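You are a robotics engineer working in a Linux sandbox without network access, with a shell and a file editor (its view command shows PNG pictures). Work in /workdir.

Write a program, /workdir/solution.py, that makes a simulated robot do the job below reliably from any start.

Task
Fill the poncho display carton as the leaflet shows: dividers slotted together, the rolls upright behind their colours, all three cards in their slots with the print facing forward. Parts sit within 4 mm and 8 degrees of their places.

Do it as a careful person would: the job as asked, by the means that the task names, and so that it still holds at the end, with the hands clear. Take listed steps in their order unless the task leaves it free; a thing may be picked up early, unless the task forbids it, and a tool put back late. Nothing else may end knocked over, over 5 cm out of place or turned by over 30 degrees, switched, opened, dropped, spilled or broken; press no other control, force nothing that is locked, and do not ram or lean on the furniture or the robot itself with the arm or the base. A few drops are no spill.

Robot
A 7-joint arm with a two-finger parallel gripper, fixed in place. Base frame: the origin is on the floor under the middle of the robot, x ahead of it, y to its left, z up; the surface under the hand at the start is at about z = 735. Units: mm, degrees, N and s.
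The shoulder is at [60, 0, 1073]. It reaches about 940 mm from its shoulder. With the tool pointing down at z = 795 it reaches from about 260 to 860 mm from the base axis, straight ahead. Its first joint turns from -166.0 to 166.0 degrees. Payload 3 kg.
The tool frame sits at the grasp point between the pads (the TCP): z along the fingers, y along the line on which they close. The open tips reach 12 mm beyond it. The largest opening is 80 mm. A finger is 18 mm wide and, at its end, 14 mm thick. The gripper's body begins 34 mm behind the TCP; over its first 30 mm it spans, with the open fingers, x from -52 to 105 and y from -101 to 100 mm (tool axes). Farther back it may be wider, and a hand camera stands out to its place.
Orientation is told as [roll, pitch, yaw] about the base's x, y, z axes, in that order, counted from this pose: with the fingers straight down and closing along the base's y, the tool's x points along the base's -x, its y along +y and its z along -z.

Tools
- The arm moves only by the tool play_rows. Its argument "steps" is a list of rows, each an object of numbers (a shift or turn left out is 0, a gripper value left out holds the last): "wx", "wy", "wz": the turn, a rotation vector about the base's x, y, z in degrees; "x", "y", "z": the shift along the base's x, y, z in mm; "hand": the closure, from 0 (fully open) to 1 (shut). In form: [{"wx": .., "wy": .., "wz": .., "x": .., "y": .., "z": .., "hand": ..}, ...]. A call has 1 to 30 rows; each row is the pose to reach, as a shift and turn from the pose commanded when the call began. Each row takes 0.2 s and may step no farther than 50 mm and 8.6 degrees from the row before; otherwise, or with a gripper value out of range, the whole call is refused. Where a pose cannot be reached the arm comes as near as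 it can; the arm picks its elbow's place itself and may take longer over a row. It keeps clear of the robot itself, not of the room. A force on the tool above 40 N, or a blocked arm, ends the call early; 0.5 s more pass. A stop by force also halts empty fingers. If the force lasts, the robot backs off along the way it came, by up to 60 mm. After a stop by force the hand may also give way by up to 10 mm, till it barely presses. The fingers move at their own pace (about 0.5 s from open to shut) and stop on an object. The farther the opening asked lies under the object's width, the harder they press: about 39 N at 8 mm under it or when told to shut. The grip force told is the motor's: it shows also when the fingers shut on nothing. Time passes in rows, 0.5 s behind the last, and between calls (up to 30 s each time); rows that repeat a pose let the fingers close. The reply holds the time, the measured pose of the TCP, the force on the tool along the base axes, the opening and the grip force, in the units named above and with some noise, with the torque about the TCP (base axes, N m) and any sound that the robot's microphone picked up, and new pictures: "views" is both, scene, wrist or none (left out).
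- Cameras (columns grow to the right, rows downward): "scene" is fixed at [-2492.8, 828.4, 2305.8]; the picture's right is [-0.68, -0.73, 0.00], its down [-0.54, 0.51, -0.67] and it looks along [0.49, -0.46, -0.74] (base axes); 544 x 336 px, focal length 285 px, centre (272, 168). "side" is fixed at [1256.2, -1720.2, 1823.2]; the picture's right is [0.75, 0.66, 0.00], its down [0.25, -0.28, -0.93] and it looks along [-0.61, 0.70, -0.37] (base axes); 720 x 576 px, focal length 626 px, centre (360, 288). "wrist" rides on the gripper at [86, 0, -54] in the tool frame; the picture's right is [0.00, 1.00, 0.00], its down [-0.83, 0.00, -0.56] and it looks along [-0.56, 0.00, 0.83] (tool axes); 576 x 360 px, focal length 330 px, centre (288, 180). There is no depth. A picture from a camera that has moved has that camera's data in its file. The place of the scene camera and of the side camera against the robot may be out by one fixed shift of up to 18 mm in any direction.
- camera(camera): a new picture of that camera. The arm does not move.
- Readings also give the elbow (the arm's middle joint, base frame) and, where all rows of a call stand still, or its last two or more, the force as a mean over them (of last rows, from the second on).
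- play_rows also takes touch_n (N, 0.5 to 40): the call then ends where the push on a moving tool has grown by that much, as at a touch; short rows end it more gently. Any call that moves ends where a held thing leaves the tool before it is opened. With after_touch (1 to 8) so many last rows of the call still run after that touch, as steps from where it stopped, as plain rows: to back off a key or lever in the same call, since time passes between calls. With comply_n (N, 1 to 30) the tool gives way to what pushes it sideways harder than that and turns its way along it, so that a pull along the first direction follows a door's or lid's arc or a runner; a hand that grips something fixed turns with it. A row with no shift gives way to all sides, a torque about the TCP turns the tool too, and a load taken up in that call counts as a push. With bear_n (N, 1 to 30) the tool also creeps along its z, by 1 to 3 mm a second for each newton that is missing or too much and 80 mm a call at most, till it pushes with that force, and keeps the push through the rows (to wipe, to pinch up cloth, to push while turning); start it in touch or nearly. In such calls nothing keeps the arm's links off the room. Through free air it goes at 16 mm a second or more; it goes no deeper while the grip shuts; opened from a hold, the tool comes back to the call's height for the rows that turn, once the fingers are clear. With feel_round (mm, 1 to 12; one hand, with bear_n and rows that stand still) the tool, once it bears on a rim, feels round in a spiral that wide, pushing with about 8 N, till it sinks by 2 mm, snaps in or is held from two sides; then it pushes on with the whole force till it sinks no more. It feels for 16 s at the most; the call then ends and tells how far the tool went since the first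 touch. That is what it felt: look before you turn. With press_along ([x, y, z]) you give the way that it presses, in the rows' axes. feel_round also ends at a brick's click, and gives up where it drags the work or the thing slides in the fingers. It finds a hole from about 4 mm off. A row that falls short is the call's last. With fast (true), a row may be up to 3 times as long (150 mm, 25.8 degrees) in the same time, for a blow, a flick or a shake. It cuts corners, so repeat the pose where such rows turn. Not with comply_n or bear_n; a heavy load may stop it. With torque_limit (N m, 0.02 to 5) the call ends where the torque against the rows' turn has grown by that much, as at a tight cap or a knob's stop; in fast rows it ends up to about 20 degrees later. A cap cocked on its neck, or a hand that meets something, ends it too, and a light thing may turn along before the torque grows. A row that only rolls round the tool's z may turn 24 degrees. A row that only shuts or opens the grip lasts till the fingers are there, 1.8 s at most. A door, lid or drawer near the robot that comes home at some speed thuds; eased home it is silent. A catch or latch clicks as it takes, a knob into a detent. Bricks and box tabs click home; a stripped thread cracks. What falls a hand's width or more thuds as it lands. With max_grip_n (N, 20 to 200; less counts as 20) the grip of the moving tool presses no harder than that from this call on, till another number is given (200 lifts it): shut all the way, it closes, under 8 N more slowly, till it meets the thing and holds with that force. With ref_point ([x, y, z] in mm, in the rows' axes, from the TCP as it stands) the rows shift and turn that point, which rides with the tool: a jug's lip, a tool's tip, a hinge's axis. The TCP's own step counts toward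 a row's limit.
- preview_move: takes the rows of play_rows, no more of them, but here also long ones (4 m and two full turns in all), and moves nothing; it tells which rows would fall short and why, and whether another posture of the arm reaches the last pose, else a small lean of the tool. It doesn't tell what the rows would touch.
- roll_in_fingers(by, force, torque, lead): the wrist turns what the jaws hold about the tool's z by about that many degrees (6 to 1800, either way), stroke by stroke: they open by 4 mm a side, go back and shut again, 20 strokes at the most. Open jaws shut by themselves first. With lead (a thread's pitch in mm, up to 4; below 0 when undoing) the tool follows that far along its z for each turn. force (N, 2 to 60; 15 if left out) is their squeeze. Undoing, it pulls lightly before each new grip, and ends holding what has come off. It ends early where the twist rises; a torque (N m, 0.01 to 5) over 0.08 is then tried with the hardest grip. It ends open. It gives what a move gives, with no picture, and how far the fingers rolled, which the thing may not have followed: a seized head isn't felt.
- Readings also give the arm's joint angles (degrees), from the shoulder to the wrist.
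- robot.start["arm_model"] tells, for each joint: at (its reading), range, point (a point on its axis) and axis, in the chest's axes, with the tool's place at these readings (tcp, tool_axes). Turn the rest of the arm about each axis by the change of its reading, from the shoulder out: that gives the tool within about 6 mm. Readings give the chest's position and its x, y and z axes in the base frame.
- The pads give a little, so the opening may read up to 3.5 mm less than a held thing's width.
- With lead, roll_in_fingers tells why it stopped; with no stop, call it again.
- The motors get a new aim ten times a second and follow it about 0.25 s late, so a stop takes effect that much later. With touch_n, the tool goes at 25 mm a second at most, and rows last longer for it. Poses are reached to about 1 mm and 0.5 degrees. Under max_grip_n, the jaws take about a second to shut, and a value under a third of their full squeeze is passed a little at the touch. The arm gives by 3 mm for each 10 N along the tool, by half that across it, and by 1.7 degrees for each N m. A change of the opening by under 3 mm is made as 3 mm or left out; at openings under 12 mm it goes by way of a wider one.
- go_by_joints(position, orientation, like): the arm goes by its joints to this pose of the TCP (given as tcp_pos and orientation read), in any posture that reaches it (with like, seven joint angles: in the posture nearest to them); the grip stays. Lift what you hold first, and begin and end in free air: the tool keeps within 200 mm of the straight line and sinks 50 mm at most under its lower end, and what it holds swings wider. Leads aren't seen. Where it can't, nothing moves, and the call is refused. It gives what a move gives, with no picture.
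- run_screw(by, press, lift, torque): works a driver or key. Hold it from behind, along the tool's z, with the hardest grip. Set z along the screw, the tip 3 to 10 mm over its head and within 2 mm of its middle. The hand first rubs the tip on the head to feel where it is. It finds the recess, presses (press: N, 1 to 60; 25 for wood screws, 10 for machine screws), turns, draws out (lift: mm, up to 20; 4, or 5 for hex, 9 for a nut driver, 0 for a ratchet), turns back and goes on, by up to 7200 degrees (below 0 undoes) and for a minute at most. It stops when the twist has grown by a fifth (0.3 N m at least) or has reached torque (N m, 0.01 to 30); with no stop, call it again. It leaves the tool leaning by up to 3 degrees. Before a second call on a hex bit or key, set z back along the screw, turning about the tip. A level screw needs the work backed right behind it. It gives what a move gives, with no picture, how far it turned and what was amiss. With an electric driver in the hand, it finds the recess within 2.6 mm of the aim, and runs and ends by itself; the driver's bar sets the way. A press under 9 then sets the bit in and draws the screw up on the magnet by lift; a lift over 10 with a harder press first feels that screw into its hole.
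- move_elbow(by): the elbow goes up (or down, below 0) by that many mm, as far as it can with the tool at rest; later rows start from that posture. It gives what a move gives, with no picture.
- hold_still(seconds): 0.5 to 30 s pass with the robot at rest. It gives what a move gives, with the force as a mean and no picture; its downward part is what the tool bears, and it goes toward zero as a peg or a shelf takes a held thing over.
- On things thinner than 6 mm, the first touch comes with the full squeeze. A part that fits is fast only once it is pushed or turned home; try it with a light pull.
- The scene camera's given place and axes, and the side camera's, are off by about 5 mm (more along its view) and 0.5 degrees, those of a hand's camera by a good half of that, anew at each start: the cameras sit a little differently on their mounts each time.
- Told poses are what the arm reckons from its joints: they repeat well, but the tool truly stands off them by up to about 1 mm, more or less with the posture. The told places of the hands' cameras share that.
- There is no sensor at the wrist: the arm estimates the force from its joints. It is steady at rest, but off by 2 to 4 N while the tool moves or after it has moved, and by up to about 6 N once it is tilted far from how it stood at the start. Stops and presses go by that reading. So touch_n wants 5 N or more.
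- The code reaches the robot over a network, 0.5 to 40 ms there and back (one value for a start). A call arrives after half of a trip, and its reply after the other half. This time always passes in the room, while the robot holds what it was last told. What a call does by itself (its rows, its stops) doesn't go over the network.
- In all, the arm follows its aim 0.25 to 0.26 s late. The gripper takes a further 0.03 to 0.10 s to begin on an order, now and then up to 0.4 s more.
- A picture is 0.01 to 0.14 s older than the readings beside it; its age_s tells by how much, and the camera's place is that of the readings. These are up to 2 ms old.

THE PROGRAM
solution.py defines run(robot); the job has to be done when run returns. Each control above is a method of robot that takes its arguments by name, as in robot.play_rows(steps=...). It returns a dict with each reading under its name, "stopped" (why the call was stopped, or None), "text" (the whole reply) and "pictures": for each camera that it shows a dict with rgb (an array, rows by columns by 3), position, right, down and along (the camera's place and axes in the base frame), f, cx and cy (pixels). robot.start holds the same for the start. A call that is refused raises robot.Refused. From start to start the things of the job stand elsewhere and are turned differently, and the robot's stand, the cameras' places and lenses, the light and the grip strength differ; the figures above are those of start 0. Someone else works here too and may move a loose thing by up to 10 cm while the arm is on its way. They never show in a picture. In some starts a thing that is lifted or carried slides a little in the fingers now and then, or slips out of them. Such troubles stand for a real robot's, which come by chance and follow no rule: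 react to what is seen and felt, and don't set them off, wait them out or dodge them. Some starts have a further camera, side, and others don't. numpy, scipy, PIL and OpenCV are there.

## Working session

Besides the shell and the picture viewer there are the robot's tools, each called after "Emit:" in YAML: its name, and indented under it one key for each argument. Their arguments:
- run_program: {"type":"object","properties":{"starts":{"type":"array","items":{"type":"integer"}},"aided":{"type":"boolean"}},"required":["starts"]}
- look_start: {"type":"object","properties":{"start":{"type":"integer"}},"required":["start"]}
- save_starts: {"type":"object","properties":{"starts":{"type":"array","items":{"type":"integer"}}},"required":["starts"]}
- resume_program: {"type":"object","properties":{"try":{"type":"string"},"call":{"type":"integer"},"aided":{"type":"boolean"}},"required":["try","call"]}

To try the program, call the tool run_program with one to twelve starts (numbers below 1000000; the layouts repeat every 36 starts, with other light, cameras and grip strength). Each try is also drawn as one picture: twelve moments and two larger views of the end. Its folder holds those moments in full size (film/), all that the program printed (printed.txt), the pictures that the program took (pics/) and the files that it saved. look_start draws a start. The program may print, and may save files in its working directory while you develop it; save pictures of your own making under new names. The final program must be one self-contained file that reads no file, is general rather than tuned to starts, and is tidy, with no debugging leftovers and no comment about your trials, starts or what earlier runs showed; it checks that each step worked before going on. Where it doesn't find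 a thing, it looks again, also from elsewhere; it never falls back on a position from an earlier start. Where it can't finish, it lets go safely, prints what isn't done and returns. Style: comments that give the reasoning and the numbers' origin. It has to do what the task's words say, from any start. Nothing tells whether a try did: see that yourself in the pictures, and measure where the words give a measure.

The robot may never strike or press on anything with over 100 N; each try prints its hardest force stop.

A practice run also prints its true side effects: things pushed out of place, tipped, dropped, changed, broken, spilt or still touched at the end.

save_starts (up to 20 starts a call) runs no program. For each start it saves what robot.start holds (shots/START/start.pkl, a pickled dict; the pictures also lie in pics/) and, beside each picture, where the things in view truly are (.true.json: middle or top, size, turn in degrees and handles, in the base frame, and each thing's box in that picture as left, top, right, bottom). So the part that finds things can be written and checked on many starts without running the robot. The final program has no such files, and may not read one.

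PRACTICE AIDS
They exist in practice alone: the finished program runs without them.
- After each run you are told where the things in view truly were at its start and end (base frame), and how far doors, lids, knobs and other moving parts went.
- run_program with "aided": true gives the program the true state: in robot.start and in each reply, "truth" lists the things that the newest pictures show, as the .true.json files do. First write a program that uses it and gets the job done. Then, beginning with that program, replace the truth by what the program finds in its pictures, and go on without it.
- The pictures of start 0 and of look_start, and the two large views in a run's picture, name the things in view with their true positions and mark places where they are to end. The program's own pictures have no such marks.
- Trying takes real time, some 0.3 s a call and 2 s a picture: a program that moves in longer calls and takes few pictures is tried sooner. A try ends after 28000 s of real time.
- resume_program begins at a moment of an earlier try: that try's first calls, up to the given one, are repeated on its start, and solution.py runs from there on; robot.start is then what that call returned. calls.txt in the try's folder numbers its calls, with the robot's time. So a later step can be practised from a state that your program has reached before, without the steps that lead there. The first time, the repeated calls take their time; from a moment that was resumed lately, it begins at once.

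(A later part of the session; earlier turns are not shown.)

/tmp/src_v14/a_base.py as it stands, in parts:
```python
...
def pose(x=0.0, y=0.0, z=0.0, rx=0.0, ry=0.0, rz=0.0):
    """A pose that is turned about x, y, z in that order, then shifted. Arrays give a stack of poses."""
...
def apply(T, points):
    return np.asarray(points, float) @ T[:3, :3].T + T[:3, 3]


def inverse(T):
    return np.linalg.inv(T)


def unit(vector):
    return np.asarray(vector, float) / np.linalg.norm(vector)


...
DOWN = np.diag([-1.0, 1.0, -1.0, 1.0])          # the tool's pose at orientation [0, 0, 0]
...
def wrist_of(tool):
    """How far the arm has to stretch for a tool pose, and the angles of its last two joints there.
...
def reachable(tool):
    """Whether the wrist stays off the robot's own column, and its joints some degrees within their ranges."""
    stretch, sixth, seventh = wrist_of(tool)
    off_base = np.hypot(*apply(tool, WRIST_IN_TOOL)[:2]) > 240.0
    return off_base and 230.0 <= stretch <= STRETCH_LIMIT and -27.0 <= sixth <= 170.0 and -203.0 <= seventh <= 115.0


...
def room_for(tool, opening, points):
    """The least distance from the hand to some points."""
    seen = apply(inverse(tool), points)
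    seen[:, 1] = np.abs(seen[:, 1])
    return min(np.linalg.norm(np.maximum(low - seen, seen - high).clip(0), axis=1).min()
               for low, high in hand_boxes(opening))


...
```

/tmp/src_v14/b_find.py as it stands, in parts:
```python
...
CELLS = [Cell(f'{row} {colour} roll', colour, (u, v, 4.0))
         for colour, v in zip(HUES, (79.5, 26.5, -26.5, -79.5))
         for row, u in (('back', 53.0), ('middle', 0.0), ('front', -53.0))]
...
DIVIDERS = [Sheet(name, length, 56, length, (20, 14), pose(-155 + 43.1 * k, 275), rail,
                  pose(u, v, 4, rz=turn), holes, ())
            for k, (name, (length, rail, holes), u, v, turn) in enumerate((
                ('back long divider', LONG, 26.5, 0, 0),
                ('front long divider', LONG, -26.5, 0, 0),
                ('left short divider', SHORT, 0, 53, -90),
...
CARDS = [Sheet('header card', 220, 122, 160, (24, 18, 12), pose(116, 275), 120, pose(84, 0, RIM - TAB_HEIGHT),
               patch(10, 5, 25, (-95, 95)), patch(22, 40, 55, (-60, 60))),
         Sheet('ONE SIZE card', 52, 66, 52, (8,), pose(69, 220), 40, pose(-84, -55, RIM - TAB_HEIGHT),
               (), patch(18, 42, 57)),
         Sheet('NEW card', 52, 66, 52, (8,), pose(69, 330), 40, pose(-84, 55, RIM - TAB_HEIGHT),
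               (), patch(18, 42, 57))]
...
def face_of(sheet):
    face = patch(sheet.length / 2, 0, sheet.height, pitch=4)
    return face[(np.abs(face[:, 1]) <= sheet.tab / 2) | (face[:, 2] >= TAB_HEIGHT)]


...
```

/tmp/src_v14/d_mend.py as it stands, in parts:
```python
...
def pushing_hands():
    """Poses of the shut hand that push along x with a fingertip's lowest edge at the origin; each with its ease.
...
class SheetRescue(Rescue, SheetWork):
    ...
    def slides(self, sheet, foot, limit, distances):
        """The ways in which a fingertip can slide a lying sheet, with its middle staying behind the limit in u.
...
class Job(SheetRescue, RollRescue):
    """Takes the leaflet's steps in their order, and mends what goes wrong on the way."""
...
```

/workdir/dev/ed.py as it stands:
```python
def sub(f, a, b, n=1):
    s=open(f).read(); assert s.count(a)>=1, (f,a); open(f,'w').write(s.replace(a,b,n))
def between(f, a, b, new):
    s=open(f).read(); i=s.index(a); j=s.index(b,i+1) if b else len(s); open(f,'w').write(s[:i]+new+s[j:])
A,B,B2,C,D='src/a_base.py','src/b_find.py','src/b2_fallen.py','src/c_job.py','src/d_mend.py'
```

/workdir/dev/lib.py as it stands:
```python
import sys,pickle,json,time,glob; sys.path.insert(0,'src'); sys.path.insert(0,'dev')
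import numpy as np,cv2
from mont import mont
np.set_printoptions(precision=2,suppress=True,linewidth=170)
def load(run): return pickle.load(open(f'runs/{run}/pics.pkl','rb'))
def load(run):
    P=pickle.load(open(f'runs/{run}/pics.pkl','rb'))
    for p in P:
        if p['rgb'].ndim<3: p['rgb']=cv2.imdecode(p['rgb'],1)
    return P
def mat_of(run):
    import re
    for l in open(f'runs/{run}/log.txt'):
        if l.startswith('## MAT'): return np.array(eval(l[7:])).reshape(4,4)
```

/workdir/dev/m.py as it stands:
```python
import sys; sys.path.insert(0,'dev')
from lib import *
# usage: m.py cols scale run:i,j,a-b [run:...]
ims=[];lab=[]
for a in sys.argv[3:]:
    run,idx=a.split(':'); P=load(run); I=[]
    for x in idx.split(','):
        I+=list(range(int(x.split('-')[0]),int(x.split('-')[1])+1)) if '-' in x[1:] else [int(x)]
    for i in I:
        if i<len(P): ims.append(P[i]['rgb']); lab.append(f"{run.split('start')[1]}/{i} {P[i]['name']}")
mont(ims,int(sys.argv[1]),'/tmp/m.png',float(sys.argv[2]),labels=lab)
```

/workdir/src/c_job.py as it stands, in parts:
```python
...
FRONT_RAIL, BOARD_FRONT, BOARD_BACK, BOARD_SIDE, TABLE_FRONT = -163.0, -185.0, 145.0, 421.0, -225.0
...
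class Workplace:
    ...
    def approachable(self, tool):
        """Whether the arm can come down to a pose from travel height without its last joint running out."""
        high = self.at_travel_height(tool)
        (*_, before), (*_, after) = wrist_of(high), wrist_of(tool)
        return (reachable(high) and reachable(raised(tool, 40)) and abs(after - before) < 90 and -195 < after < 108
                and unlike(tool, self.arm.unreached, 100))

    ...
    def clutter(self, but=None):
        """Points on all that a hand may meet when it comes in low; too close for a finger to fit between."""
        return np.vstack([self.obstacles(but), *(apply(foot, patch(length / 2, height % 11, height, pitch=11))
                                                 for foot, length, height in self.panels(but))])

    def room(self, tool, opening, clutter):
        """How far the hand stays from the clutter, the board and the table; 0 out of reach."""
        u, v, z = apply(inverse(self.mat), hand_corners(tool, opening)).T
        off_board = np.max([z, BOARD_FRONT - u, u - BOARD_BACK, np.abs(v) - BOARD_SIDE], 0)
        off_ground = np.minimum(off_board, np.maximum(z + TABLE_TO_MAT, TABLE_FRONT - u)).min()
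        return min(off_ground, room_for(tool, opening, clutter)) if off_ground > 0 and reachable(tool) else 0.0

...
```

```bash
cd /workdir; python3 dev/rec.py 034 | sed 's/|[-.,0-9]*)/)/g' | cut -c1-1800
```

```text
034_start160 53 
034_start161 644 =bl-0 =fl-0 =ls0 =ms-0 =rs0 . . . <189 ['look_at', 'go'] stopped in row 4: the held thing left the tool; th> T@189[it slipped out of the fingers] . . . <257 ['take_roll', 'take_roll'] stopped in row 3: the held thing left the tool; th> T@257[it slipped out of the fingers] . . . <327 ['look_at', 'go'] stopped in row 4: the held thing left the tool; th> T@327[it slipped out of the fingers] . . . 
  DROP hc@399 F71(56,199,80|-.3,-.8,.5)0.69 R@424(w0 o16 g-8,110 b100 z.4,-.6,-.7) L1 L1 S-0:0 F78(-110,275,61|0,1,0)0.67 =hc1 
  DROP OS@510 F90(56,147,33|0,-1,0)0.83 R@536(w0 o16 g14,46 b99 z0,-.7,-.7) L0 L0 S-0:3 F97(-112,274,41|0,-1,0)0.45 =OS15 =Nc15
034_start162 1525 =bl-0 =fl-0 =ls-0 =ms-0 =rs-0 . . . . . . . . . . . . =hc1 
  DROP OS@361 F59(73,164,2|1,.1,0)0.84 F64(73,164,1|1,.1,0)0.90 P@397(-56,-0) F71(37,162,1|-1,-.1,.1)0.91 P@423(-56,0) F78(-13,155,1|1,.2,.1)0.89 P@448(-56,-0) F85(-47,151,1|-.7,-.7,0)0.87 P@474(-57,-0) short(5,0,2) F92(-79,150,1|-.7,-.7,-.1)0.88 P@500(-56,0) F99(-126,146,2|-.7,-.7,0)0.96 P@526(-49,-28) F106(-167,123,2|-.9,-.5,0)0.87 P@551(0,33) F113(-169,129,1|.8,.6,0)0.88 P@576(-0,33) F120(-176,151,1|-.9,-.5,0)0.87 P@601(9,33) F127(-172,177,1|.8,.6,0)0.86 P@626(-5,19) F134(-180,187,1|-.8,-.6,0)0.84 P@651(-21,21) F141(-200,194,-4|.6,.8,.1)0.78 P@676(-17,0) F148(-211,194,-5|-.5,-.8,-.1)0.77 R@701(w55 o56 g18,54 b89 z.6,-.4,-.7) L-4 L-4 S-0:1 F155(-113,275,42|0,1,0)0.49 =OS14 
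  DROP Nc@795 F167(35,330,12|.1,-1,0)0.81 F172(34,330,11|0,-1,0)0.86 P@830(-55,0) F179(15,330,11|0,-1,0)0.72 P@855(-55,0) F186(-36,331,12|0,1,-.1)0.80 P@880(-55,0) F193(-85,331,11|0,1,0)0.75 P@905(-55,0) F200(-135,331,12|0,1,0)0.70 P@930(-0,-55) F207(-151,298,11|-.6,-.8,0)0.63 P@955(-5,-19) F214(-156,290,12|.7,.7,0)0.63 R@980(w45 o30 g18,-2 b41 z.5,-.5,-.7) SCOOP MISSED F221(-150,286,11|.7,.8,0)0.62 P@1010(-12,-12) F228(-159,276,11|-.6,-.8,0)0.65 R@1035(w55 o36 g-18,68 b48 z.5,-.2,-.8) SCOOP MISSED F235(-154,275,12|.6,.8,0)0.64 P@1065(-0,-34) F242(-155,254,11|.4,.9,0)0.64 P@1090(9,-34) F249(-157,231,11|.4,.9,0)0.71 R@1115(w45 o30 g-18,68 b41 z.6,-.3,-.7) SCOOP MISSED F256(-151,227,12|.3,.9,.1)0.69 P@1145(-5,-17) F263(-157,221,12|.5,.9,0)0.74 R@1170(w45 o42 g6,-2 b45 z.6,-.4,-.7) SCOOP MISSED F270(-150,217,12|.5,.9,0)0.75 P@1200(-9,-15) F277(-157,207,9|.5,.8,.2)0.76 R@1225(w45 o30 g6,-2 b45 z.6,-.1,-.8) SCOOP MISSED F284(-152,203,8|-.5,-.8,-.2)0.76 P@1255(-5,-18) F291(-154,193,6|.4,.9,.3)0.77 P@1280(-0,-20) F298(-158,183,0|.4,.9,0)0.77 P@1305(-15,-26) F305(-172,175,-0|-.7,-.7,0)0.82 P@1330(-6,21) F312(-179,185,-0|-.7,-.7,0)0.83 P@1355(-21,21) F319(-200,199,-4|.7,.7,.2)0.76 P@1380(-16,-27) F326(-205,194,-6|.6,.8,.1)0.75 R@1405(w30 o26 g18,-2 b41 z.8,-.5,-.3) ENTRY(-36,-8,14) SCOOP MISSED F333(-205,194,-6|.6,.8,.1)0.75 R@1429(w45 o30 g18,-2 b43 z.6,-.6,-.6) L8 L8 S1:7 F340(-113,278,27|0,1,.1)0.53 =Nc15
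034_start163 627 =bl-0 =fl-0 =ls-0 =ms-0 =rs0 . . . . . . . . . . . <317 ['set_roll_down', 'go'] stopped in row 3: the held thing left the tool; th> T@317[it slipped out of the fingers] F60(67,-413,24|-.7,-.7,.1)0.41 F65(67,-413,22|-.7,-.7,0)0.48 RAISE@362(35,78) set down 2.71 . 
  DROP hc@415 F83(3,209,40|.1,-1,.2)0.68 F88(3,209,40|.1,-1,.2)0.74 R@450(w45 o42 g-55,117 b82 z.7,-.3,-.7) L-4 L-4 S1:-4 F95(-112,277,62|0,1,0)0.57 =hc1 
  DROP OS@540 F107(24,216,13|0,-1,0)0.82 F112(23,216,13|0,-1,0)0.88 P@575(-15,-55) F119(25,214,12|0,-1,0)0.80 P@600(-29,-51) F126(10,177,3|-.1,1,0)0.91 T@625[the ONE SIZE card lies where the fingers can neither get un]
034_start164 716 =bl0 =fl0 =ls-0 =ms0 =rs-0 . . . <193 ['look_at', 'go'] stopped in row 1: the held thing left the tool; th> T@193[it slipped out of the fingers] . . . . . . . . . 
  DROP hc@362 F63(125,161,31|0,1,0)0.60 F68(125,160,32|0,-1,0)0.68 R@397(w0 o16 g102,110 b90 z.7,0,-.7) L-1 L-2 S6:7 L-5 L-6 L-7 S1:-10 F75(-111,251,58|0,-1,0)0.64 R@516(w0 o16 g-8,110 b100 z0,0,-1) L1 L0 S0:-0 F82(-116,275,61|0,-1,0)0.65 =hc1 
  DROP OS@604 F94(110,223,13|0,1,0)0.70 F99(110,223,13|0,-1,0)0.76 P@639(-54,-14) F106(78,195,10|-.5,.8,.4)0.84 P@664(-40,-40) F113(56,164,7|.8,-.6,-.1)0.87 P@689(-28,-16) F120(53,161,1|.7,-.7,0)0.87 T@714[the ONE SIZE card lies where the fingers can neither get un]
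034_start165 890 =bl-0 =fl-0 =ls-0 =ms-0 =rs-0 . . <173 ['look_at', 'go'] stopped in row 4: the held thing left the tool; th> T@173[it slipped out of the fingers] F42(70,-347,23|.5,-.9,0)0.41 F47(70,-348,22|.5,-.9,0)0.49 . . . <276 ['look_at', 'go'] stopped in row 3: the held thing left the tool; th> T@276[it slipped out of the fingers] F70(70,-347,23|.5,-.9,0)0.38 F75(70,-348,22|.5,-.9,0)0.46 . . . . . . F103(68,-349,23|.5,-.9,0)0.42 F108(69,-349,23|.5,-.9,0)0.48 RAISE@462(55,78) T@471[the arm was short of its aim] REFUSED set down 0.86 . 
  DROP hc@518 =hc1 
  DROP OS@554 F128(33,219,14|0,-1,-.1)0.83 F133(33,219,13|0,1,.1)0.87 P@589(-55,-0) F140(-16,212,14|-.2,1,0)0.80 P@614(-54,-14) short(39,10,3) F147(-24,208,13|-.3,.9,0)0.72 P@640(-53,-14) F154(-67,183,9|.5,-.8,-.3)0.90 P@665(-56,0) F161(-153,154,1|.5,.9,0)0.87 P@690(-26,-15) F168(-173,149,1|-.6,-.8,0)0.87 P@715(-8,15) F175(-179,160,1|-.7,-.7,0)0.86 P@740(-21,21) F182(-199,175,-2|.7,.7,.2)0.77 R@765(w55 o36 g-18,68 b47 z.8,-.1,-.6) L5 L5 S2:5 F189(-111,281,35|0,-1,0)0.50 =OS15 =Nc14
034_start166 1809 =bl-0 =fl-0 =ls0 =ms-0 <123 ['go', 'swing'] the held thing left the tool; the commanded pose i> T@123[it slipped out of the fingers] F29(9,180,33|-.7,-.7,-.1)0.66 R@147(w15 o80 g-8,44 b100 z-.1,.2,-1) L-0 L-0 S-1:1 F36(-112,273,26|0,1,0)0.68 <204 ['go', 'swing'] the held thing left the tool; the commanded pose i> T@204[it slipped out of the fingers] F44(-153,275,13|0,1,0)0.71 F49(-153,275,12|0,-1,0)0.77 P@232(30,-51) F56(-155,232,12|.2,1,0)0.66 P@257(48,-28) F63(-148,223,12|.7,.7,0)0.64 P@282(15,-57) F70(-150,206,12|-1,0,0)0.68 R@307(w45 o30 g-54,51 b82 z0,-.5,-.9) L10 L10 S1:11 F77(-112,274,27|0,-1,0)0.71 <380 ['go', 'swing'] the held thing left the tool; the commanded pose i> T@380[it slipped out of the fingers] F85(-79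,177,9|.6,.8,.1)0.73 F90(-78,177,9|-.6,-.8,-.1)0.76 P@408(-60,0) F97(-95,186,9|.7,.7,.1)0.74 P@433(-39,-39) short(6,2,3) F104(-129,182,7|1,.2,.1)0.74 P@459(-31,-0) short(23,-1,2) F111(-129,182,7|1,.2,.1)0.73 P@485(-29,-8) F118(-139,179,6|-1,-.2,-.1)0.70 P@511(-17,-0) F125(-150,178,5|-1,-.2,-.1)0.65 P@536(-5,17) short(4,-11,2) F132(-149,177,5|-1,-.2,-.1)0.66 P@562(-15,15) F139(-154,187,5|1,0,.1)0.63 P@587(0,-17) F146(-154,182,1|1,-.1,0)0.71 P@612(-29,-50) F153(-153,167,0|.9,.3,0)0.75 P@637(-27,-16) F160(-175,164,0|1,.3,0)0.79 R@662(w0 o16 g-65,8 b93 z1,0,0) L-1 L-1 S1:-1 F167(-109,274,76|0,0,1)0.62 R@720(w0 o16 g54,44 b100 z0,.9,-.5) L-2 L-2 S-0:2 F174(-112,274,28|0,-1,0)0.69 =rs-0 . . . . . . . <910 ['look_at', 'go'] stopped in row 4: the held thing left the tool; th> T@910[it slipped out of the fingers] F207(-65,-191,22|-.9,.5,0)0.60 F212(-65,-191,23|-.9,.5,0)0.64 . . <997 ['look_at', 'go'] stopped in row 3: the held thing left the tool; th> T@997[it slipped out of the fingers] F233(-65,-191,22|-.9,.5,0)0.61 F238(-65,-191,23|-.9,.5,0)
  DROP hc@1147 F264(75,267,52|0,-1,0)0.63 F269(72,268,54|0,-1,0)0.61 R@1181(w0 o16 g-8,110 b100 z.5,0,-.9) L2 L1 S3:0 F276(-110,276,60|0,-1,0)0.66 t0.0:-0 t-0.6:-10 =hc27 MISSED L0 L0 =hc1 
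  DROP OS@1291 F289(34,219,13|0,-1,0)0.84 F294(34,220,13|0,1,0)0.87 P@1326(-55,0) F301(14,219,13|-.1,1,.1)0.74 P@1352(-56,0) F308(-36,216,13|.1,-1,0)0.80 P@1377(-56,0) F315(-87,216,13|0,-1,0)0.72 P@1402(-55,0) F322(-137,215,12|0,1,0)0.70 P@1427(0,-55) F329(-142,197,7|-.4,-.9,-.2)0.73 P@1452(-8,-30) F336(-150,181,1|.3,.9,0)0.82 P@1477(-29,-8) F343(-150,181,1|-.3,-.9,0)0.81 P@1502(-30,-8) F350(-172,175,-0|-.3,-.9,0)0.88 P@1527(-12,20) F357(-170,185,0|-.4,-.9,0)0.85 P@1552(-15,8) F364(-178,190,0|.5,.8,-.1)0.84 P@1577(-22,-22) F371(-194,187,-2|.8,.6,.2)0.74 P@1602(-27,-15) F378(-194,187,-2|.8,.6,.2)0.77 P@1627(-15,27) F385(-218,198,-8|-.6,-.8,-.2)0.79 R@1652(w15 o16 g-18,54 b93 z.9,-.4,0) L-1 L-1 S-1:-1 F392(-112,275,31|0,1,0)0.52 =OS14 t0.0:0 t-0.6:-0 t0.6:-1 t0.0:-1 t-1.2:-1 t1.2:-1 t-0.6:-2 t0.6:-2 =Nc30 MISSED L-1 L-1 t0.0:-0 t-0.6:-6 =Nc26 MISSED L-0 L-1 =Nc18
034_start167 899 =bl0 =fl-0 =ls-1 =ms-0 =rs-0 . . . . . . . . . . . . t0.0:0 t-0.6:-1 t0.6:-1 t0.0:-1 t-1.2:-8 =hc29 MISSED L1 L0 t0.0:-10 =hc27 MISSED L-0 L-0 =hc1 
  DROP OS@399 F62(58,195,13|-1,-.2,-.2)0.80 F67(58,194,13|1,.1,.2)0.87 P@435(-54,-14) short(45,10,2) F74(58,194,13|-1,-.2,-.2)0.83 P@461(-53,-14) short(45,11,2) F81(57,193,13|-.9,-.2,-.3)0.82 P@487(-53,-14) F88(58,193,13|-.9,-.2,-.2)0.83 P@512(-56,-0) short(40,0,3) F95(50,195,11|.9,0,.3)0.76 P@538(-55,-0) short(46,-1,4) F102(50,195,11|-.9,0,-.4)0.76 P@564(-55,-0) short(47,-1,3) F109(51,195,10|.9,0,.4)0.77 P@590(-55,0) F116(51,195,11|.9,0,.3)0.76 P@615(-55,0) short(47,-1,3) F123(51,196,10|-.9,0,-.4)0.76 P@641(-54,-15) short(42,8,4) F130(49,190,10|-.9,.1,-.4)0.78 P@667(-55,0) short(48,-0,3) F137(50,190,10|-.9,.1,-.4)0.78 P@693(-55,0) F144(50,190,10|.9,-.1,.4)0.79 P@718(-55,-0) short(46,-1,4) F151(50,189,10|-.9,0,-.4)0.78 P@744(-55,-0) F158(51,189,11|.9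,0,.4)0.78 P@769(-55,-0) F165(49,194,10|-.9,.3,-.3)0.82 P@795(-48,-28) F172(48,193,12|.9,-.1,.3)0.78 P@820(-55,-15) short(45,8,4) F179(49,190,12|-1,.2,-.1)0.83 P@846(-57,-15) short(43,7,2) F186(47,189,11|.9,-.3,.2)0.82 P@872(-53,-14) F193(52,159,1|1,0,0)0.91 T@897[the ONE SIZE card lies where the fingers can neither get un]
```

```bash
cd /workdir; cat dev/resc.py; cat dev/base.py; cat dev/x_c.py dev/x_drop.py; grep -n "FOUND" runs/034_start163/log.txt | tail -2;  grep -n "FOUND" runs/034_start164/log.txt | tail -1;  grep -n "FOUND" runs/034_start167/log.txt | tail -2
```

```text
import sys,time; sys.path.insert(0,'dev')
from lib import *
exec(''.join(open('src/'+f).read() for f in ('a_base.py','b_find.py','b2_fallen.py','c_job.py','d_mend.py')))
last=[None]
def log(*a): last[0]=a
ALL=DIVIDERS+CARDS
from functools import partial
cases=[(567,0,(-143,273.4,13.5),(0,1,0),(0,0,1)),(717,1,(-141,273.4,13.5),(0,1,0),(0,0,1)),(667,4,(-88,144,1.5),(.97,.22,0),(0,0,1)),(617,2,(-96,184,9.7),(.55,.83,.11),(-.06,-.1,.99)),(717,2,(-170.5,75.5,1.5),(.5,.87,0),(0,0,1)),(717,3,(-54.8,275,13.5),(0,1,0),(0,0,1)),
(567,2,(-191,275,-1),(0,1,0),(-.31,0,.95)),(717,0,(-188,275,0),(0,1,0),(-.31,0,.95)),(567,3,(-135,20,1.5),(0,1,0),(0,0,1)),(672,1,(-40,142,63),(0,1,-.05),(0,.05,1)),
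(667,6,(-40,160,1.5),(.6,.8,0),(0,0,1)),(667,5,(-40,270,13.5),(.1,1,0),(0,0,1)),(567,7,(-60,320,13.5),(.2,1,0),(0,0,1)),(567,1,(-116,157,8),(0,1,.06),(0,-.06,1)),
(567,1,(-11,35,41),(0,.95,.31),(0,-.31,.95)),(617,1,(-86,231,22),(0,1,0),(.8,0,-.6)),(667,2,(-50,290,27),(0,1,0),(-.6,0,.8)),(667,0,(-128,280,30),(0,1,0),(.83,0,-.55)),(567,1,(-16,9,37),(0,.96,.29),(0,-.29,.96)),(567,4,(-112,275,77),(0,0,1),(1,0,0)),(717,3,(-112,275,77),(0,0,1),(1,0,0)),(717,0,(-155,275,110),(0,0,1),(1,0,0)),(567,0,(-155,275,110),(0,0,1),(1,0,0)),(567,2,(-182,179,1.5),(.7,-.7,0),(0,0,1)),(667,7,(-1,164,1),(0,-1,0),(0,0,1)),(667,6,(150,165,20),(.1,1,-.2),(-.8,0,.6)),(667,7,(-1.3,164.4,.85),(0.02,-1,0),(-.03,0,-1)),(667,7,(-1.3,164.4,2.2),(0.02,-1,0),(-.03,0,-1)),(715,7,(-1.3,164.4,1.5),(0.02,-1,0),(0,0,-1)),(667,7,(-3,151,1.5),(0,-1,0),(0,0,1)),(667,7,(-28,163,1.5),(.1,-1,0),(0,0,1)),(567,7,(-28,163,1.5),(.1,-1,0),(0,0,1)),(667,7,(30,151,1.5),(0,-1,0),(0,0,1)),(667,7,(60,165,1.5),(0,-1,0),(0,0,1))]
for n,(r,k,c,y,x) in enumerate(cases):
    if len(sys.argv)>1 and str(n) not in sys.argv: continue
    M=pose(rz=45)@pose(r,0,746)
    J=Job.__new__(Job); J.mat=J.carton=M; J.travel=260; J.fallen=[]; J.tried=[]; J.arm=type('A',(),{'unreached':[]}); J.done=[o.name for o in ALL[:k]]+([c.name for c in CELLS] if k>4 else [])
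    J.rolls=[] if k>4 else [Roll('red',apply(M,(-143+82*i,v,0)),0) for i in range(4) for v in (-190,-272,-354)]
    x=unit(x); y=unit(np.array(y)-x*(x@y)); z=np.cross(x,y)
    T=pose(*c); T[:3,:3]=np.c_[x,y,z]; sheet=ALL[k]
    foot=M@T@pose(z=-sheet.height/2)
    out=[]; t=time.time()
    for step in range(10):
        m=inverse(M)@foot@pose(z=sheet.height/2); u,v,z=m[:3,3]
        out.append(f'({u:.0f},{v:.0f},{(heading(m@pose(rz=90))%180)-90:.0f}°)')
        def grip(b):
            if J.plan_rescue(sheet,foot,b): a=last[0]; out.append(f'GRIP w{a[2]} o{a[3]} g{a[4][1]:.0f},{a[4][2]:.0f} b{a[5]:.0f} z{a[-1]} cost {a[1]:.0f}'); return True
        def pp(*a): return J.plan_push(J.slides(sheet,foot,*a),apply(foot,face_of(sheet)),J.clutter(sheet))
        if grip(.8): break
        if z>=16 and grip(.4): break
        p=pp(FRONT_RAIL + 5 if z > 5 else BOARD_FRONT + 6, (50, 25, 12))
        if p is None and grip(.4): break
        if p is None: out.append('RISK'); p=pp(max(u - 24, TABLE_FRONT + 10), (25, 12))
        if p is None: out.append('STUCK'); break
        out.append('>%.0f,%.0f>'%tuple(last[0][6][:2])); foot=p[2]
    print(n,r,sheet.name,*out,round(time.time()-t),flush=True)
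import numpy as np, cv2, pickle, math
from scipy.spatial.transform import Rotation as Rot
R0=np.diag([-1.,1.,-1.])
np.set_printoptions(precision=2,suppress=True,linewidth=160)
def Rof(o): return Rot.from_euler('xyz',o,degrees=True).as_matrix()@R0
def Oof(R): return Rot.from_matrix(R@R0).as_euler('xyz',degrees=True)
class Arm:
    def __init__(s,robot):
        s.r=robot; s.take(robot.start); s.pics=[]
    def take(s,r):
        s.last=r; s.p=np.array(r['tcp_pos'],float); s.R=Rof(r['orientation']); s.q=np.array(r['joint angles']); return r
    def go(s,p,R,hand=None,step=45,ang=8,**kw):
        p=np.array(p,float)
        while True:
            d=p-s.p; w=Rot.from_matrix(R@s.R.T).as_rotvec(degrees=True)
            n=max(1,int(np.ceil(max(np.linalg.norm(d)/step,np.linalg.norm(w)/ang))))
            m=min(n,30); rows=[]
            for i in range(1,m+1):
                a=d*i/n; b=w*i/n
                row=dict(x=a[0],y=a[1],z=a[2],wx=b[0],wy=b[1],wz=b[2])
                row={k:float(v) for k,v in row.items()}
                if hand is not None: row['hand']=hand
                rows.append(row)
            s.take(s.r.play_rows(steps=rows,**kw))
            if s.last['stopped']:
                print('STOP',s.last['stopped']); return s.last
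            if m==n: return s.last
    def err(s,p,R): return np.r_[s.p-p,Rot.from_matrix(s.R@R.T).as_rotvec(degrees=True)]
    def pic(s,name=''):
        s.take(s.r.hold_still(seconds=0.5))
        r=s.r.camera(camera='wrist'); p=r['pictures']['wrist']
        print('pic',len(s.pics),name,s.p,s.last['orientation'],s.q)
        s.pics.append(dict(p,name=name,tcp=s.p,ori=s.last['orientation'],q=s.q,width=s.last['gripper_width']))
        return p
    def save(s): pickle.dump(s.pics,open('pics.pkl','wb'))


def do(self):
    rng = begin(self)
    for k in rng.choice(3, 2, replace=False): DROPS[CARDS[k].name] = rng.uniform(2.8, 5.0)
    self.fit_sheets(DIVIDERS); self.fit_rolls(); self.fit_sheets(CARDS); self.check_cards()
Job.do = do


def drop(self, t, target_yaw):
    """Emulate a slip t seconds after the lift, on the real path."""
    arm = self.arm
    start = arm.aim
    high = self.at_travel_height(start)
    goal = looking_at(apply(self.carton, (0, 0, RIM)), heading(self.carton) + target_yaw, 300)
    if t < 2.3:
        a, b, f = start, raised(start, np.interp(t, (0.7, 1.3, 1.8), (-26, -24, 0))), 1.0
    elif t < 3.7:
        a, b, f = start, high, min(1.0, (t - 2.3) / 1.0)
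    else:
        self.move(high); a, b, f = high, goal, (t - 3.7) / 1.8
    shift, turn = difference(a, b)
    n = int(max(np.linalg.norm(shift) / 40, np.linalg.norm(turn) / 7)) + 1
    rows = []
    for i in range(1, int(f * n) + 3):
        T = between(a, b, min(1, i / n))
        rows.append(dict(zip(('x', 'y', 'z', 'wx', 'wy', 'wz'), np.concatenate(difference(arm.aim, T)).tolist())))
        if i > f * n + 1: rows[-1]['hand'] = 1 - (arm.held_width + 10) / 80
    arm.held_width = None
    arm.note(arm.robot.play_rows(steps=rows)); arm.aim = T
    log('DROP', t, apply(inverse(self.mat), between(a, b, f)[:3, 3]))
    return between(a, b, f)[:3, 3]
734:## FOUND [ 25.06 214.39  12.21] [ 0.02 -1.   -0.01] [-0.39 -0.   -0.92] 0.80
766:## FOUND [ 10.12 176.91   3.1 ] [-0.13  0.99 -0.03] [-0.03 -0.04 -1.  ] 0.91
864:## FOUND [ 53.21 160.86   0.75] [ 0.74 -0.68  0.02] [-0.01  0.02  1.  ] 0.87
1094:## FOUND [ 47.3  189.43  11.14] [ 0.94 -0.3   0.17] [ 0.21  0.08 -0.97] 0.82
1126:## FOUND [ 51.51 159.     0.86] [ 1.    0.04 -0.03] [0.03 0.   1.  ] 0.91
```

```bash
cd /workdir; python3 dev/m.py 3 1 034_start163:126 034_start164:120 034_start167:193 034_start163:124 034_start164:118 034_start167:80
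```

```text
(no output)
```

View /tmp/m.png

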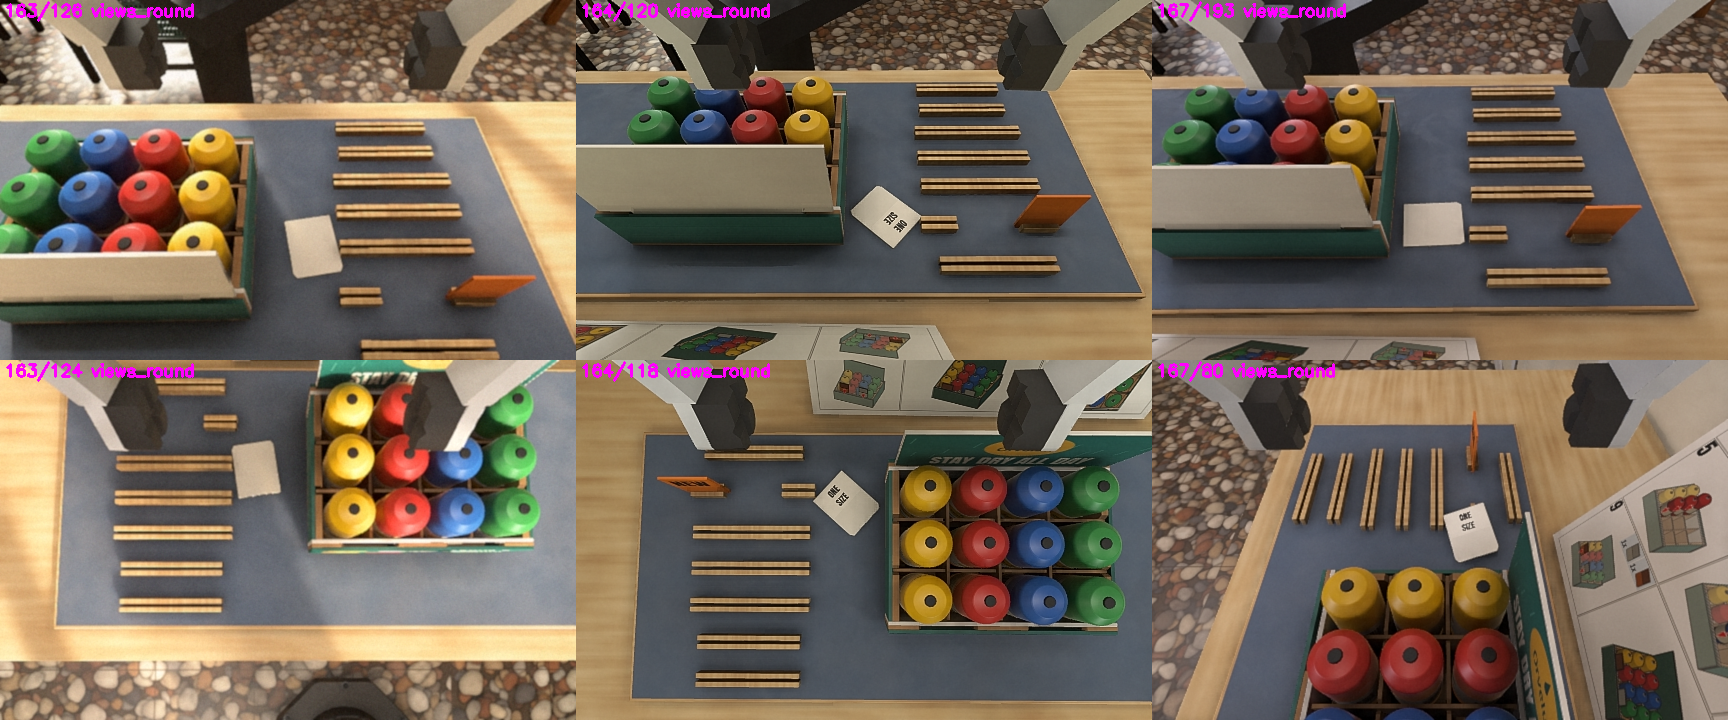

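```bash
cd /workdir; for r in 163 164 167; do grep -m1 "## cal" runs/034_start$r/log.txt; done; cat > /tmp/d.py <<'E'
import sys,time; sys.path.insert(0,'dev')
from lib import *
exec(''.join(open('src/'+f).read() for f in ('a_base.py','b_find.py','b2_fallen.py','c_job.py','d_mend.py')))
def log(*a): pass
ALL=DIVIDERS+CARDS
cases=[((470,540),6,(10.1,176.9,3.1),(-.13,.99,-.03),(-.03,-.04,-1)),((364,506),6,(53.2,160.9,1.5),(.74,-.68,.02),(0,0,1)),((293,505),6,(51.5,159,1.5),(1,.04,0),(0,0,1))]
for r,k,c,y,x in cases:
    M=pose(*r,746,rz=45)
    J=Job.__new__(Job); J.mat=J.carton=M; J.travel=260; J.fallen=[]; J.tried=[]; J.arm=type('A',(),{'unreached':[]}); J.done=[o.name for o in ALL[:k]]+([c.name for c in CELLS] if k>4 else [])
    J.rolls=[]
    x=unit(x); y=unit(np.array(y)-x*(x@y)); z=np.cross(x,y)
    T=pose(*c); T[:3,:3]=np.c_[x,y,z]; sheet=ALL[k]
    foot=M@T@pose(z=-sheet.height/2)
    S=list(J.slides(sheet,foot,BOARD_FRONT+6,(50,25,12))); cl=J.clutter(sheet); surf=apply(foot,face_of(sheet))
    print(r,len(S))
    res=[]
    for gain,s,e,a in S:
        for aside, ahead, yaw in product((0, -10, 10, -20, 20, -35, 35), (-15,0, 15, 30), range(0,360,30)):
            front, flank = np.abs([[np.cos(np.radians(yaw)),np.sin(np.radians(yaw))],[np.sin(np.radians(yaw)),np.cos(np.radians(yaw))]])@(9,14)
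            h=pose(rx=aside, ry=ahead) @ pose(-front, np.sign(aside) * flank, 12, rz=yaw) @ DOWN
            t0,t1=s@h,e@h
            rm=min(room_for(t0,0,cl),room_for(t1,0,cl))
            if rm>0.3:
                res.append((round(gain),aside,ahead,yaw,round(rm,1),round(J.room(t0,0,cl),1),round(J.room(t1,0,cl),1),reachable(t0),np.round(wrist_of(t0)),J.approachable(t0),round(room_for(t0,0,surf),1),(inverse(M)@s)[:3,3].round(),((e-s)[:3,3]@M[:3,:3]).round()))
    print(len(res))
    for q in sorted(res,key=lambda q:(-(q[5]>0)-(q[6]>0)-q[9]-(q[10]>3),-q[0]))[:8]: print(*q)
E
python3 /tmp/d.py
```

```text
## cal 8 0.24 [-0.57  0.55 -4.04] [470.33 540.23 746.49] 45.03
## cal 6 0.14 [ 3.58  1.23 -2.63] [363.78 505.62 746.52] 44.97
## cal 8 0.16 [-0.66  1.61  1.63] [293.52 505.22 745.92] 44.93
(470, 540) 61
90Traceback (most recent call last):
  File "/tmp/d.py", line 26, in <module>
    for q in sorted(res,key=lambda q:(-(q[5]>0)-(q[6]>0)-q[9]-(q[10]>3),-q[0]))[:8]: print(*q)
             ~~~~~~^^^^^^^^^^^^^^^^^^^^^^^^^^^^^^^^^^^^^^^^^^^^^^^^^^^^^^^^^^^^
  File "/tmp/d.py", line 26, in <lambda>
    for q in sorted(res,key=lambda q:(-(q[5]>0)-(q[6]>0)-q[9]-(q[10]>3),-q[0]))[:8]: print(*q)
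                                      ^^^^^^^^^
TypeError: The numpy boolean negative, the `-` operator, is not supported, use the `~` operator or the logical_not function instead.
```

```bash
cd /workdir; sed -i 's/key=lambda q:(-(q\[5\]>0)-(q\[6\]>0)-q\[9\]-(q\[10\]>3),-q\[0\])/key=lambda q:(-int(q[5]>0)-int(q[6]>0)-int(q[9])-int(q[10]>3),-q[0])/' /tmp/d.py; python3 /tmp/d.py
```

```text
(470, 540) 61
90
23 -10 15 90 0.4 0.4 1.9 True [649.  26. 106.] True 5.3 [ 50. 175.   2.] [-56.   0.   0.]
23 20 15 300 1.2 1.2 2.1 True [688.  50. -86.] True 5.1 [ 47. 199.   1.] [-56.  -0.   0.]
12 -10 15 90 0.3 0.4 0.3 True [649.  26. 106.] True 5.3 [ 50. 175.   2.] [-31.   0.   0.]
12 20 15 300 1.2 1.2 3.1 True [688.  50. -86.] True 5.1 [ 47. 199.   1.] [-31.   0.   0.]
6 -10 15 90 0.4 0.4 1.1 True [649.  26. 106.] True 5.3 [ 50. 175.   2.] [-18.   0.   0.]
6 20 15 300 1.2 1.2 5.6 True [688.  50. -86.] True 5.1 [ 47. 199.   1.] [-18.  -0.   0.]
26 0 0 90 3.9 1.7 1.7 True [705.  59. 111.] False 4.5 [ 49. 187.   2.] [-56.   0.   0.]
23 0 0 90 8.2 2.2 2.2 True [702.  58. 110.] False 4.5 [ 50. 175.   2.] [-56.   0.   0.]
(364, 506) 61
55
13 35 15 300 1.7 1.7 2.1 True [697.  65. -78.] True 8.9 [100. 176.   2.] [-59.   0.   0.]
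7 35 15 300 0.6 1.7 0.6 True [697.  65. -78.] True 8.9 [100. 176.   2.] [-34.   0.   0.]
3 20 0 30 4.0 1.2 1.2 True [ 689.   60. -193.] True 7.6 [ 90. 187.   2.] [-21.  -6.   0.]
3 20 0 300 1.3 1.3 1.3 True [ 691.   61. -102.] True 6.3 [ 90. 187.   2.] [-21.  -6.   0.]
3 35 0 270 2.3 1.5 1.5 True [677.  54. -79.] True 6.8 [ 81. 191.   2.] [-16.  -9.   0.]
5 35 0 270 2.1 0.0 1.5 False [711.  73. -68.] True 8.5 [ 90. 187.   2.] [-33.  -9.   0.]
4 20 15 60 0.5 0.5 1.5 True [ 661.   46. -202.] False 7.1 [100. 176.   2.] [-21.   0.   0.]
3 35 0 270 2.1 0.0 1.5 False [711.  73. -68.] True 8.5 [ 90. 187.   2.] [-21.  -6.   0.]
(293, 505) 73
61
24 35 15 300 0.7 0.7 2.5 True [708.  82. -61.] True 8.5 [ 86. 182.   2.] [-55.  15.   0.]
15 35 15 300 1.0 1.0 1.7 True [678.  65. -72.] True 8.1 [ 82. 185.   2.] [-30.   0.   0.]
14 35 15 300 0.7 0.7 4.1 True [708.  82. -61.] True 8.5 [ 86. 182.   2.] [-31.   8.   0.]
13 20 15 150 1.2 1.2 3.1 True [668.  63. 100.] True 7.3 [ 87. 175.   2.] [-29.  17.   0.]
13 35 0 270 2.5 1.5 1.5 True [693.  70. -64.] True 6.7 [ 84. 183.   2.] [-30.  -8.   0.]
12 35 0 270 0.6 1.4 0.6 True [699.  72. -63.] True 4.0 [ 81. 195.   2.] [-31.  -8.   0.]
8 35 15 300 1.0 1.0 3.5 True [678.  65. -72.] True 8.1 [ 82. 185.   2.] [-17.  -0.   0.]
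7 35 15 300 0.7 0.7 3.9 True [708.  82. -61.] True 8.5 [ 86. 182.   2.] [-19.   5.   0.]
```

```bash
cd /workdir; cat > /tmp/e.py <<'E'
exec(open('dev/ed.py').read())
between(D,'def pushing_hands','class Rescue','''def pushing_hands():
    """Poses of the shut hand that push along x with a fingertip's lowest edge at the origin; each with its ease.

    The hand may lean aside or ahead and may turn, to keep its body off the carton. Its tips are 18 by 28 mm together.
    """
    tips = np.array(list(product((-9, 9), (-14, 14), (12,))))
    for aside, ahead, yaw in product((0, -10, 10, -20, 20, -28, 28, -36, 36), (0, 8, 15, 22, 30), range(0, 360, 15)):
        tool = pose(rx=aside, ry=ahead) @ pose(rz=yaw) @ DOWN
        corners = apply(tool, tips)
        lead = corners @ (1, 0, -3)     # a thin edge is met by the corners that are foremost and low
        x, y, _ = corners[lead > lead.max() - 1].mean(0)
        yield 1 - (abs(aside) + ahead + 30 * (yaw % 90 > 0)) / 200, pose(-x, -y, -corners[:, 2].min()) @ tool


''')
E
python3 /tmp/e.py; python3 - <<'E'
s=open('/workdir/dev/resc.py').read()
s=s.replace("(667,7,(60,165,1.5),(0,-1,0),(0,0,1))]","(667,7,(60,165,1.5),(0,-1,0),(0,0,1)),((470,540),6,(10.1,176.9,3.1),(-.13,.99,-.03),(-.03,-.04,-1)),((364,506),6,(53.2,160.9,1.5),(.74,-.68,.02),(0,0,1)),((293,505),6,(51.5,159,1.5),(1,.04,0),(0,0,1)),((470,540),6,(24,216,13.5),(0,1,0),(0,0,1)),((364,506),6,(110,223,13.5),(0,1,0),(0,0,1)),((293,505),6,(58,195,13),(-1,-.2,-.2),(-.2,0,1))]")
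s=s.replace("M=pose(rz=45)@pose(r,0,746)","M=pose(*r,746,rz=45) if isinstance(r,tuple) else pose(rz=45)@pose(r,0,746)")
open('/workdir/dev/resc.py','w').write(s)
E
timeout 560 python3 dev/resc.py 34 35 36 37 38 39
```

```text
34 (470, 540) ONE SIZE card (10,177,7°) >-56,0> (-40,178,5°) >-56,0> (-87,172,17°) >-53,-14> (-136,160,16°) >-48,-28> (-171,129,29°) >-0,58> (-170,179,27°) RISK >-22,22> (-189,191,36°) RISK >-22,-22> (-207,182,23°) GRIP w45 o42 g14,8 b93 z[ 0.42 -0.59 -0.69] cost -32 34
35 (364, 506) ONE SIZE card (53,161,47°) >-29,8> (31,161,56°) >-53,-14> (-17,147,58°) >-26,15> (-35,150,73°) >-57,0> (-85,150,74°) >-57,-0> (-135,149,74°) >-53,14> (-166,167,45°) >-16,9> (-176,173,45°) RISK >-21,-21> (-195,159,39°) GRIP w55 o56 g-18,5 b81 z[ 0.57 -0.06 -0.82] cost 48 74
36 (293, 505) ONE SIZE card (51,159,-88°) >-30,-8> (31,149,-78°) >-19,5> (24,149,-69°) >-58,15> (-1,158,-28°) >-30,-8> (-26,151,-29°) >-54,14> (-72,155,-14°) >-56,-0> (-122,153,-12°) >-57,-0> (-167,162,-29°) >-15,9> (-175,169,-32°) RISK >-26,15> (-194,184,-39°) GRIP w55 o56 g-18,61 b81 z[ 0.57  0.06 -0.82] cost 8 83
37 (470, 540) ONE SIZE card (24,216,0°) >-55,0> (-23,209,12°) >-53,-14> (-65,189,27°) >-54,-15> (-114,179,24°) >-48,-28> (-148,148,40°) >-12,12> (-156,152,47°) GRIP w55 o36 g28,58 b48 z[ 0.51 -0.27 -0.82] cost 32 18
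38 (364, 506) ONE SIZE card (110,223,0°) >-54,-14> (68,203,13°) >-53,-14> (26,183,29°) >-55,-15> (-22,171,27°) >-53,14> (-71,182,30°) >-55,-15> (-119,170,28°) >-28,48> (-148,203,49°) >-9,-16> (-155,194,46°) RISK >-21,-21> (-175,180,40°) GRIP w45 o30 g28,58 b49 z[ 0.45 -0.54 -0.71] cost 15 29
39 (293, 505) ONE SIZE card (58,195,-79°) >-54,-14> (10,180,-75°) >-53,-14> (-31,162,-56°) >-53,14> (-79,176,-59°) >-48,-28> (-122,151,-58°) >-48,-28> (-146,126,-28°) >-0,58> (-148,176,-25°) >-15,8> (-155,184,-30°) RISK >-22,-22> (-174,173,-41°) RISK >-22,22> (-193,188,-36°) GRIP w45 o30 g-18,-2 b49 z[ 0.67 -0.32 -0.67] cost 54 36
```

```bash
cd /workdir; sed -n 1,22p src/d_mend.py; grep -n "spot_carton" src/*.py; ls /tmp/bash_jobs.*/ | tail -3; ps aux | grep python | head
```

```text
# ---------------------------------------------------------------- finding and pushing what has fallen

def pushing_hands():
    """Poses of the shut hand that push along x with a fingertip's lowest edge at the origin; each with its ease.

    The hand may lean aside or ahead and may turn, to keep its body off the carton. Its tips are 18 by 28 mm together.
    """
    tips = np.array(list(product((-9, 9), (-14, 14), (12,))))
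    for aside, ahead, yaw in product((0, -10, 10, -20, 20, -28, 28, -36, 36), (0, 8, 15, 22, 30), range(0, 360, 15)):
        tool = pose(rx=aside, ry=ahead) @ pose(rz=yaw) @ DOWN
        corners = apply(tool, tips)
        lead = corners @ (1, 0, -3)     # a thin edge is met by the corners that are foremost and low
        x, y, _ = corners[lead > lead.max() - 1].mean(0)
        yield 1 - (abs(aside) + ahead + 30 * (yaw % 90 > 0)) / 200, pose(-x, -y, -corners[:, 2].min()) @ tool


class Rescue(Workplace):
    """What the rescues of sheets and of rolls have in common."""

    def __init__(self, robot):
src/a_base.py:378:def spot_carton(view, rim_z):
src/c_job.py:125:            carton, agree = fit_edges(view, spot_carton(view, rim_z), RIM_EDGES, (5.0, 2.0), True)
src/c_job.py:146:                carton, agree = fit_edges(view, spot_carton(view, self.carton[2, 3] + RIM), RIM_EDGES,
src/c_job.py:178:                if self.follow_carton(view, spot_carton(view, self.carton[2, 3] + RIM)):
2f2ea4bd0b36
agent     6031  0.0  0.0   4320  2652 ?        S    11:40   0:00 grep python
```

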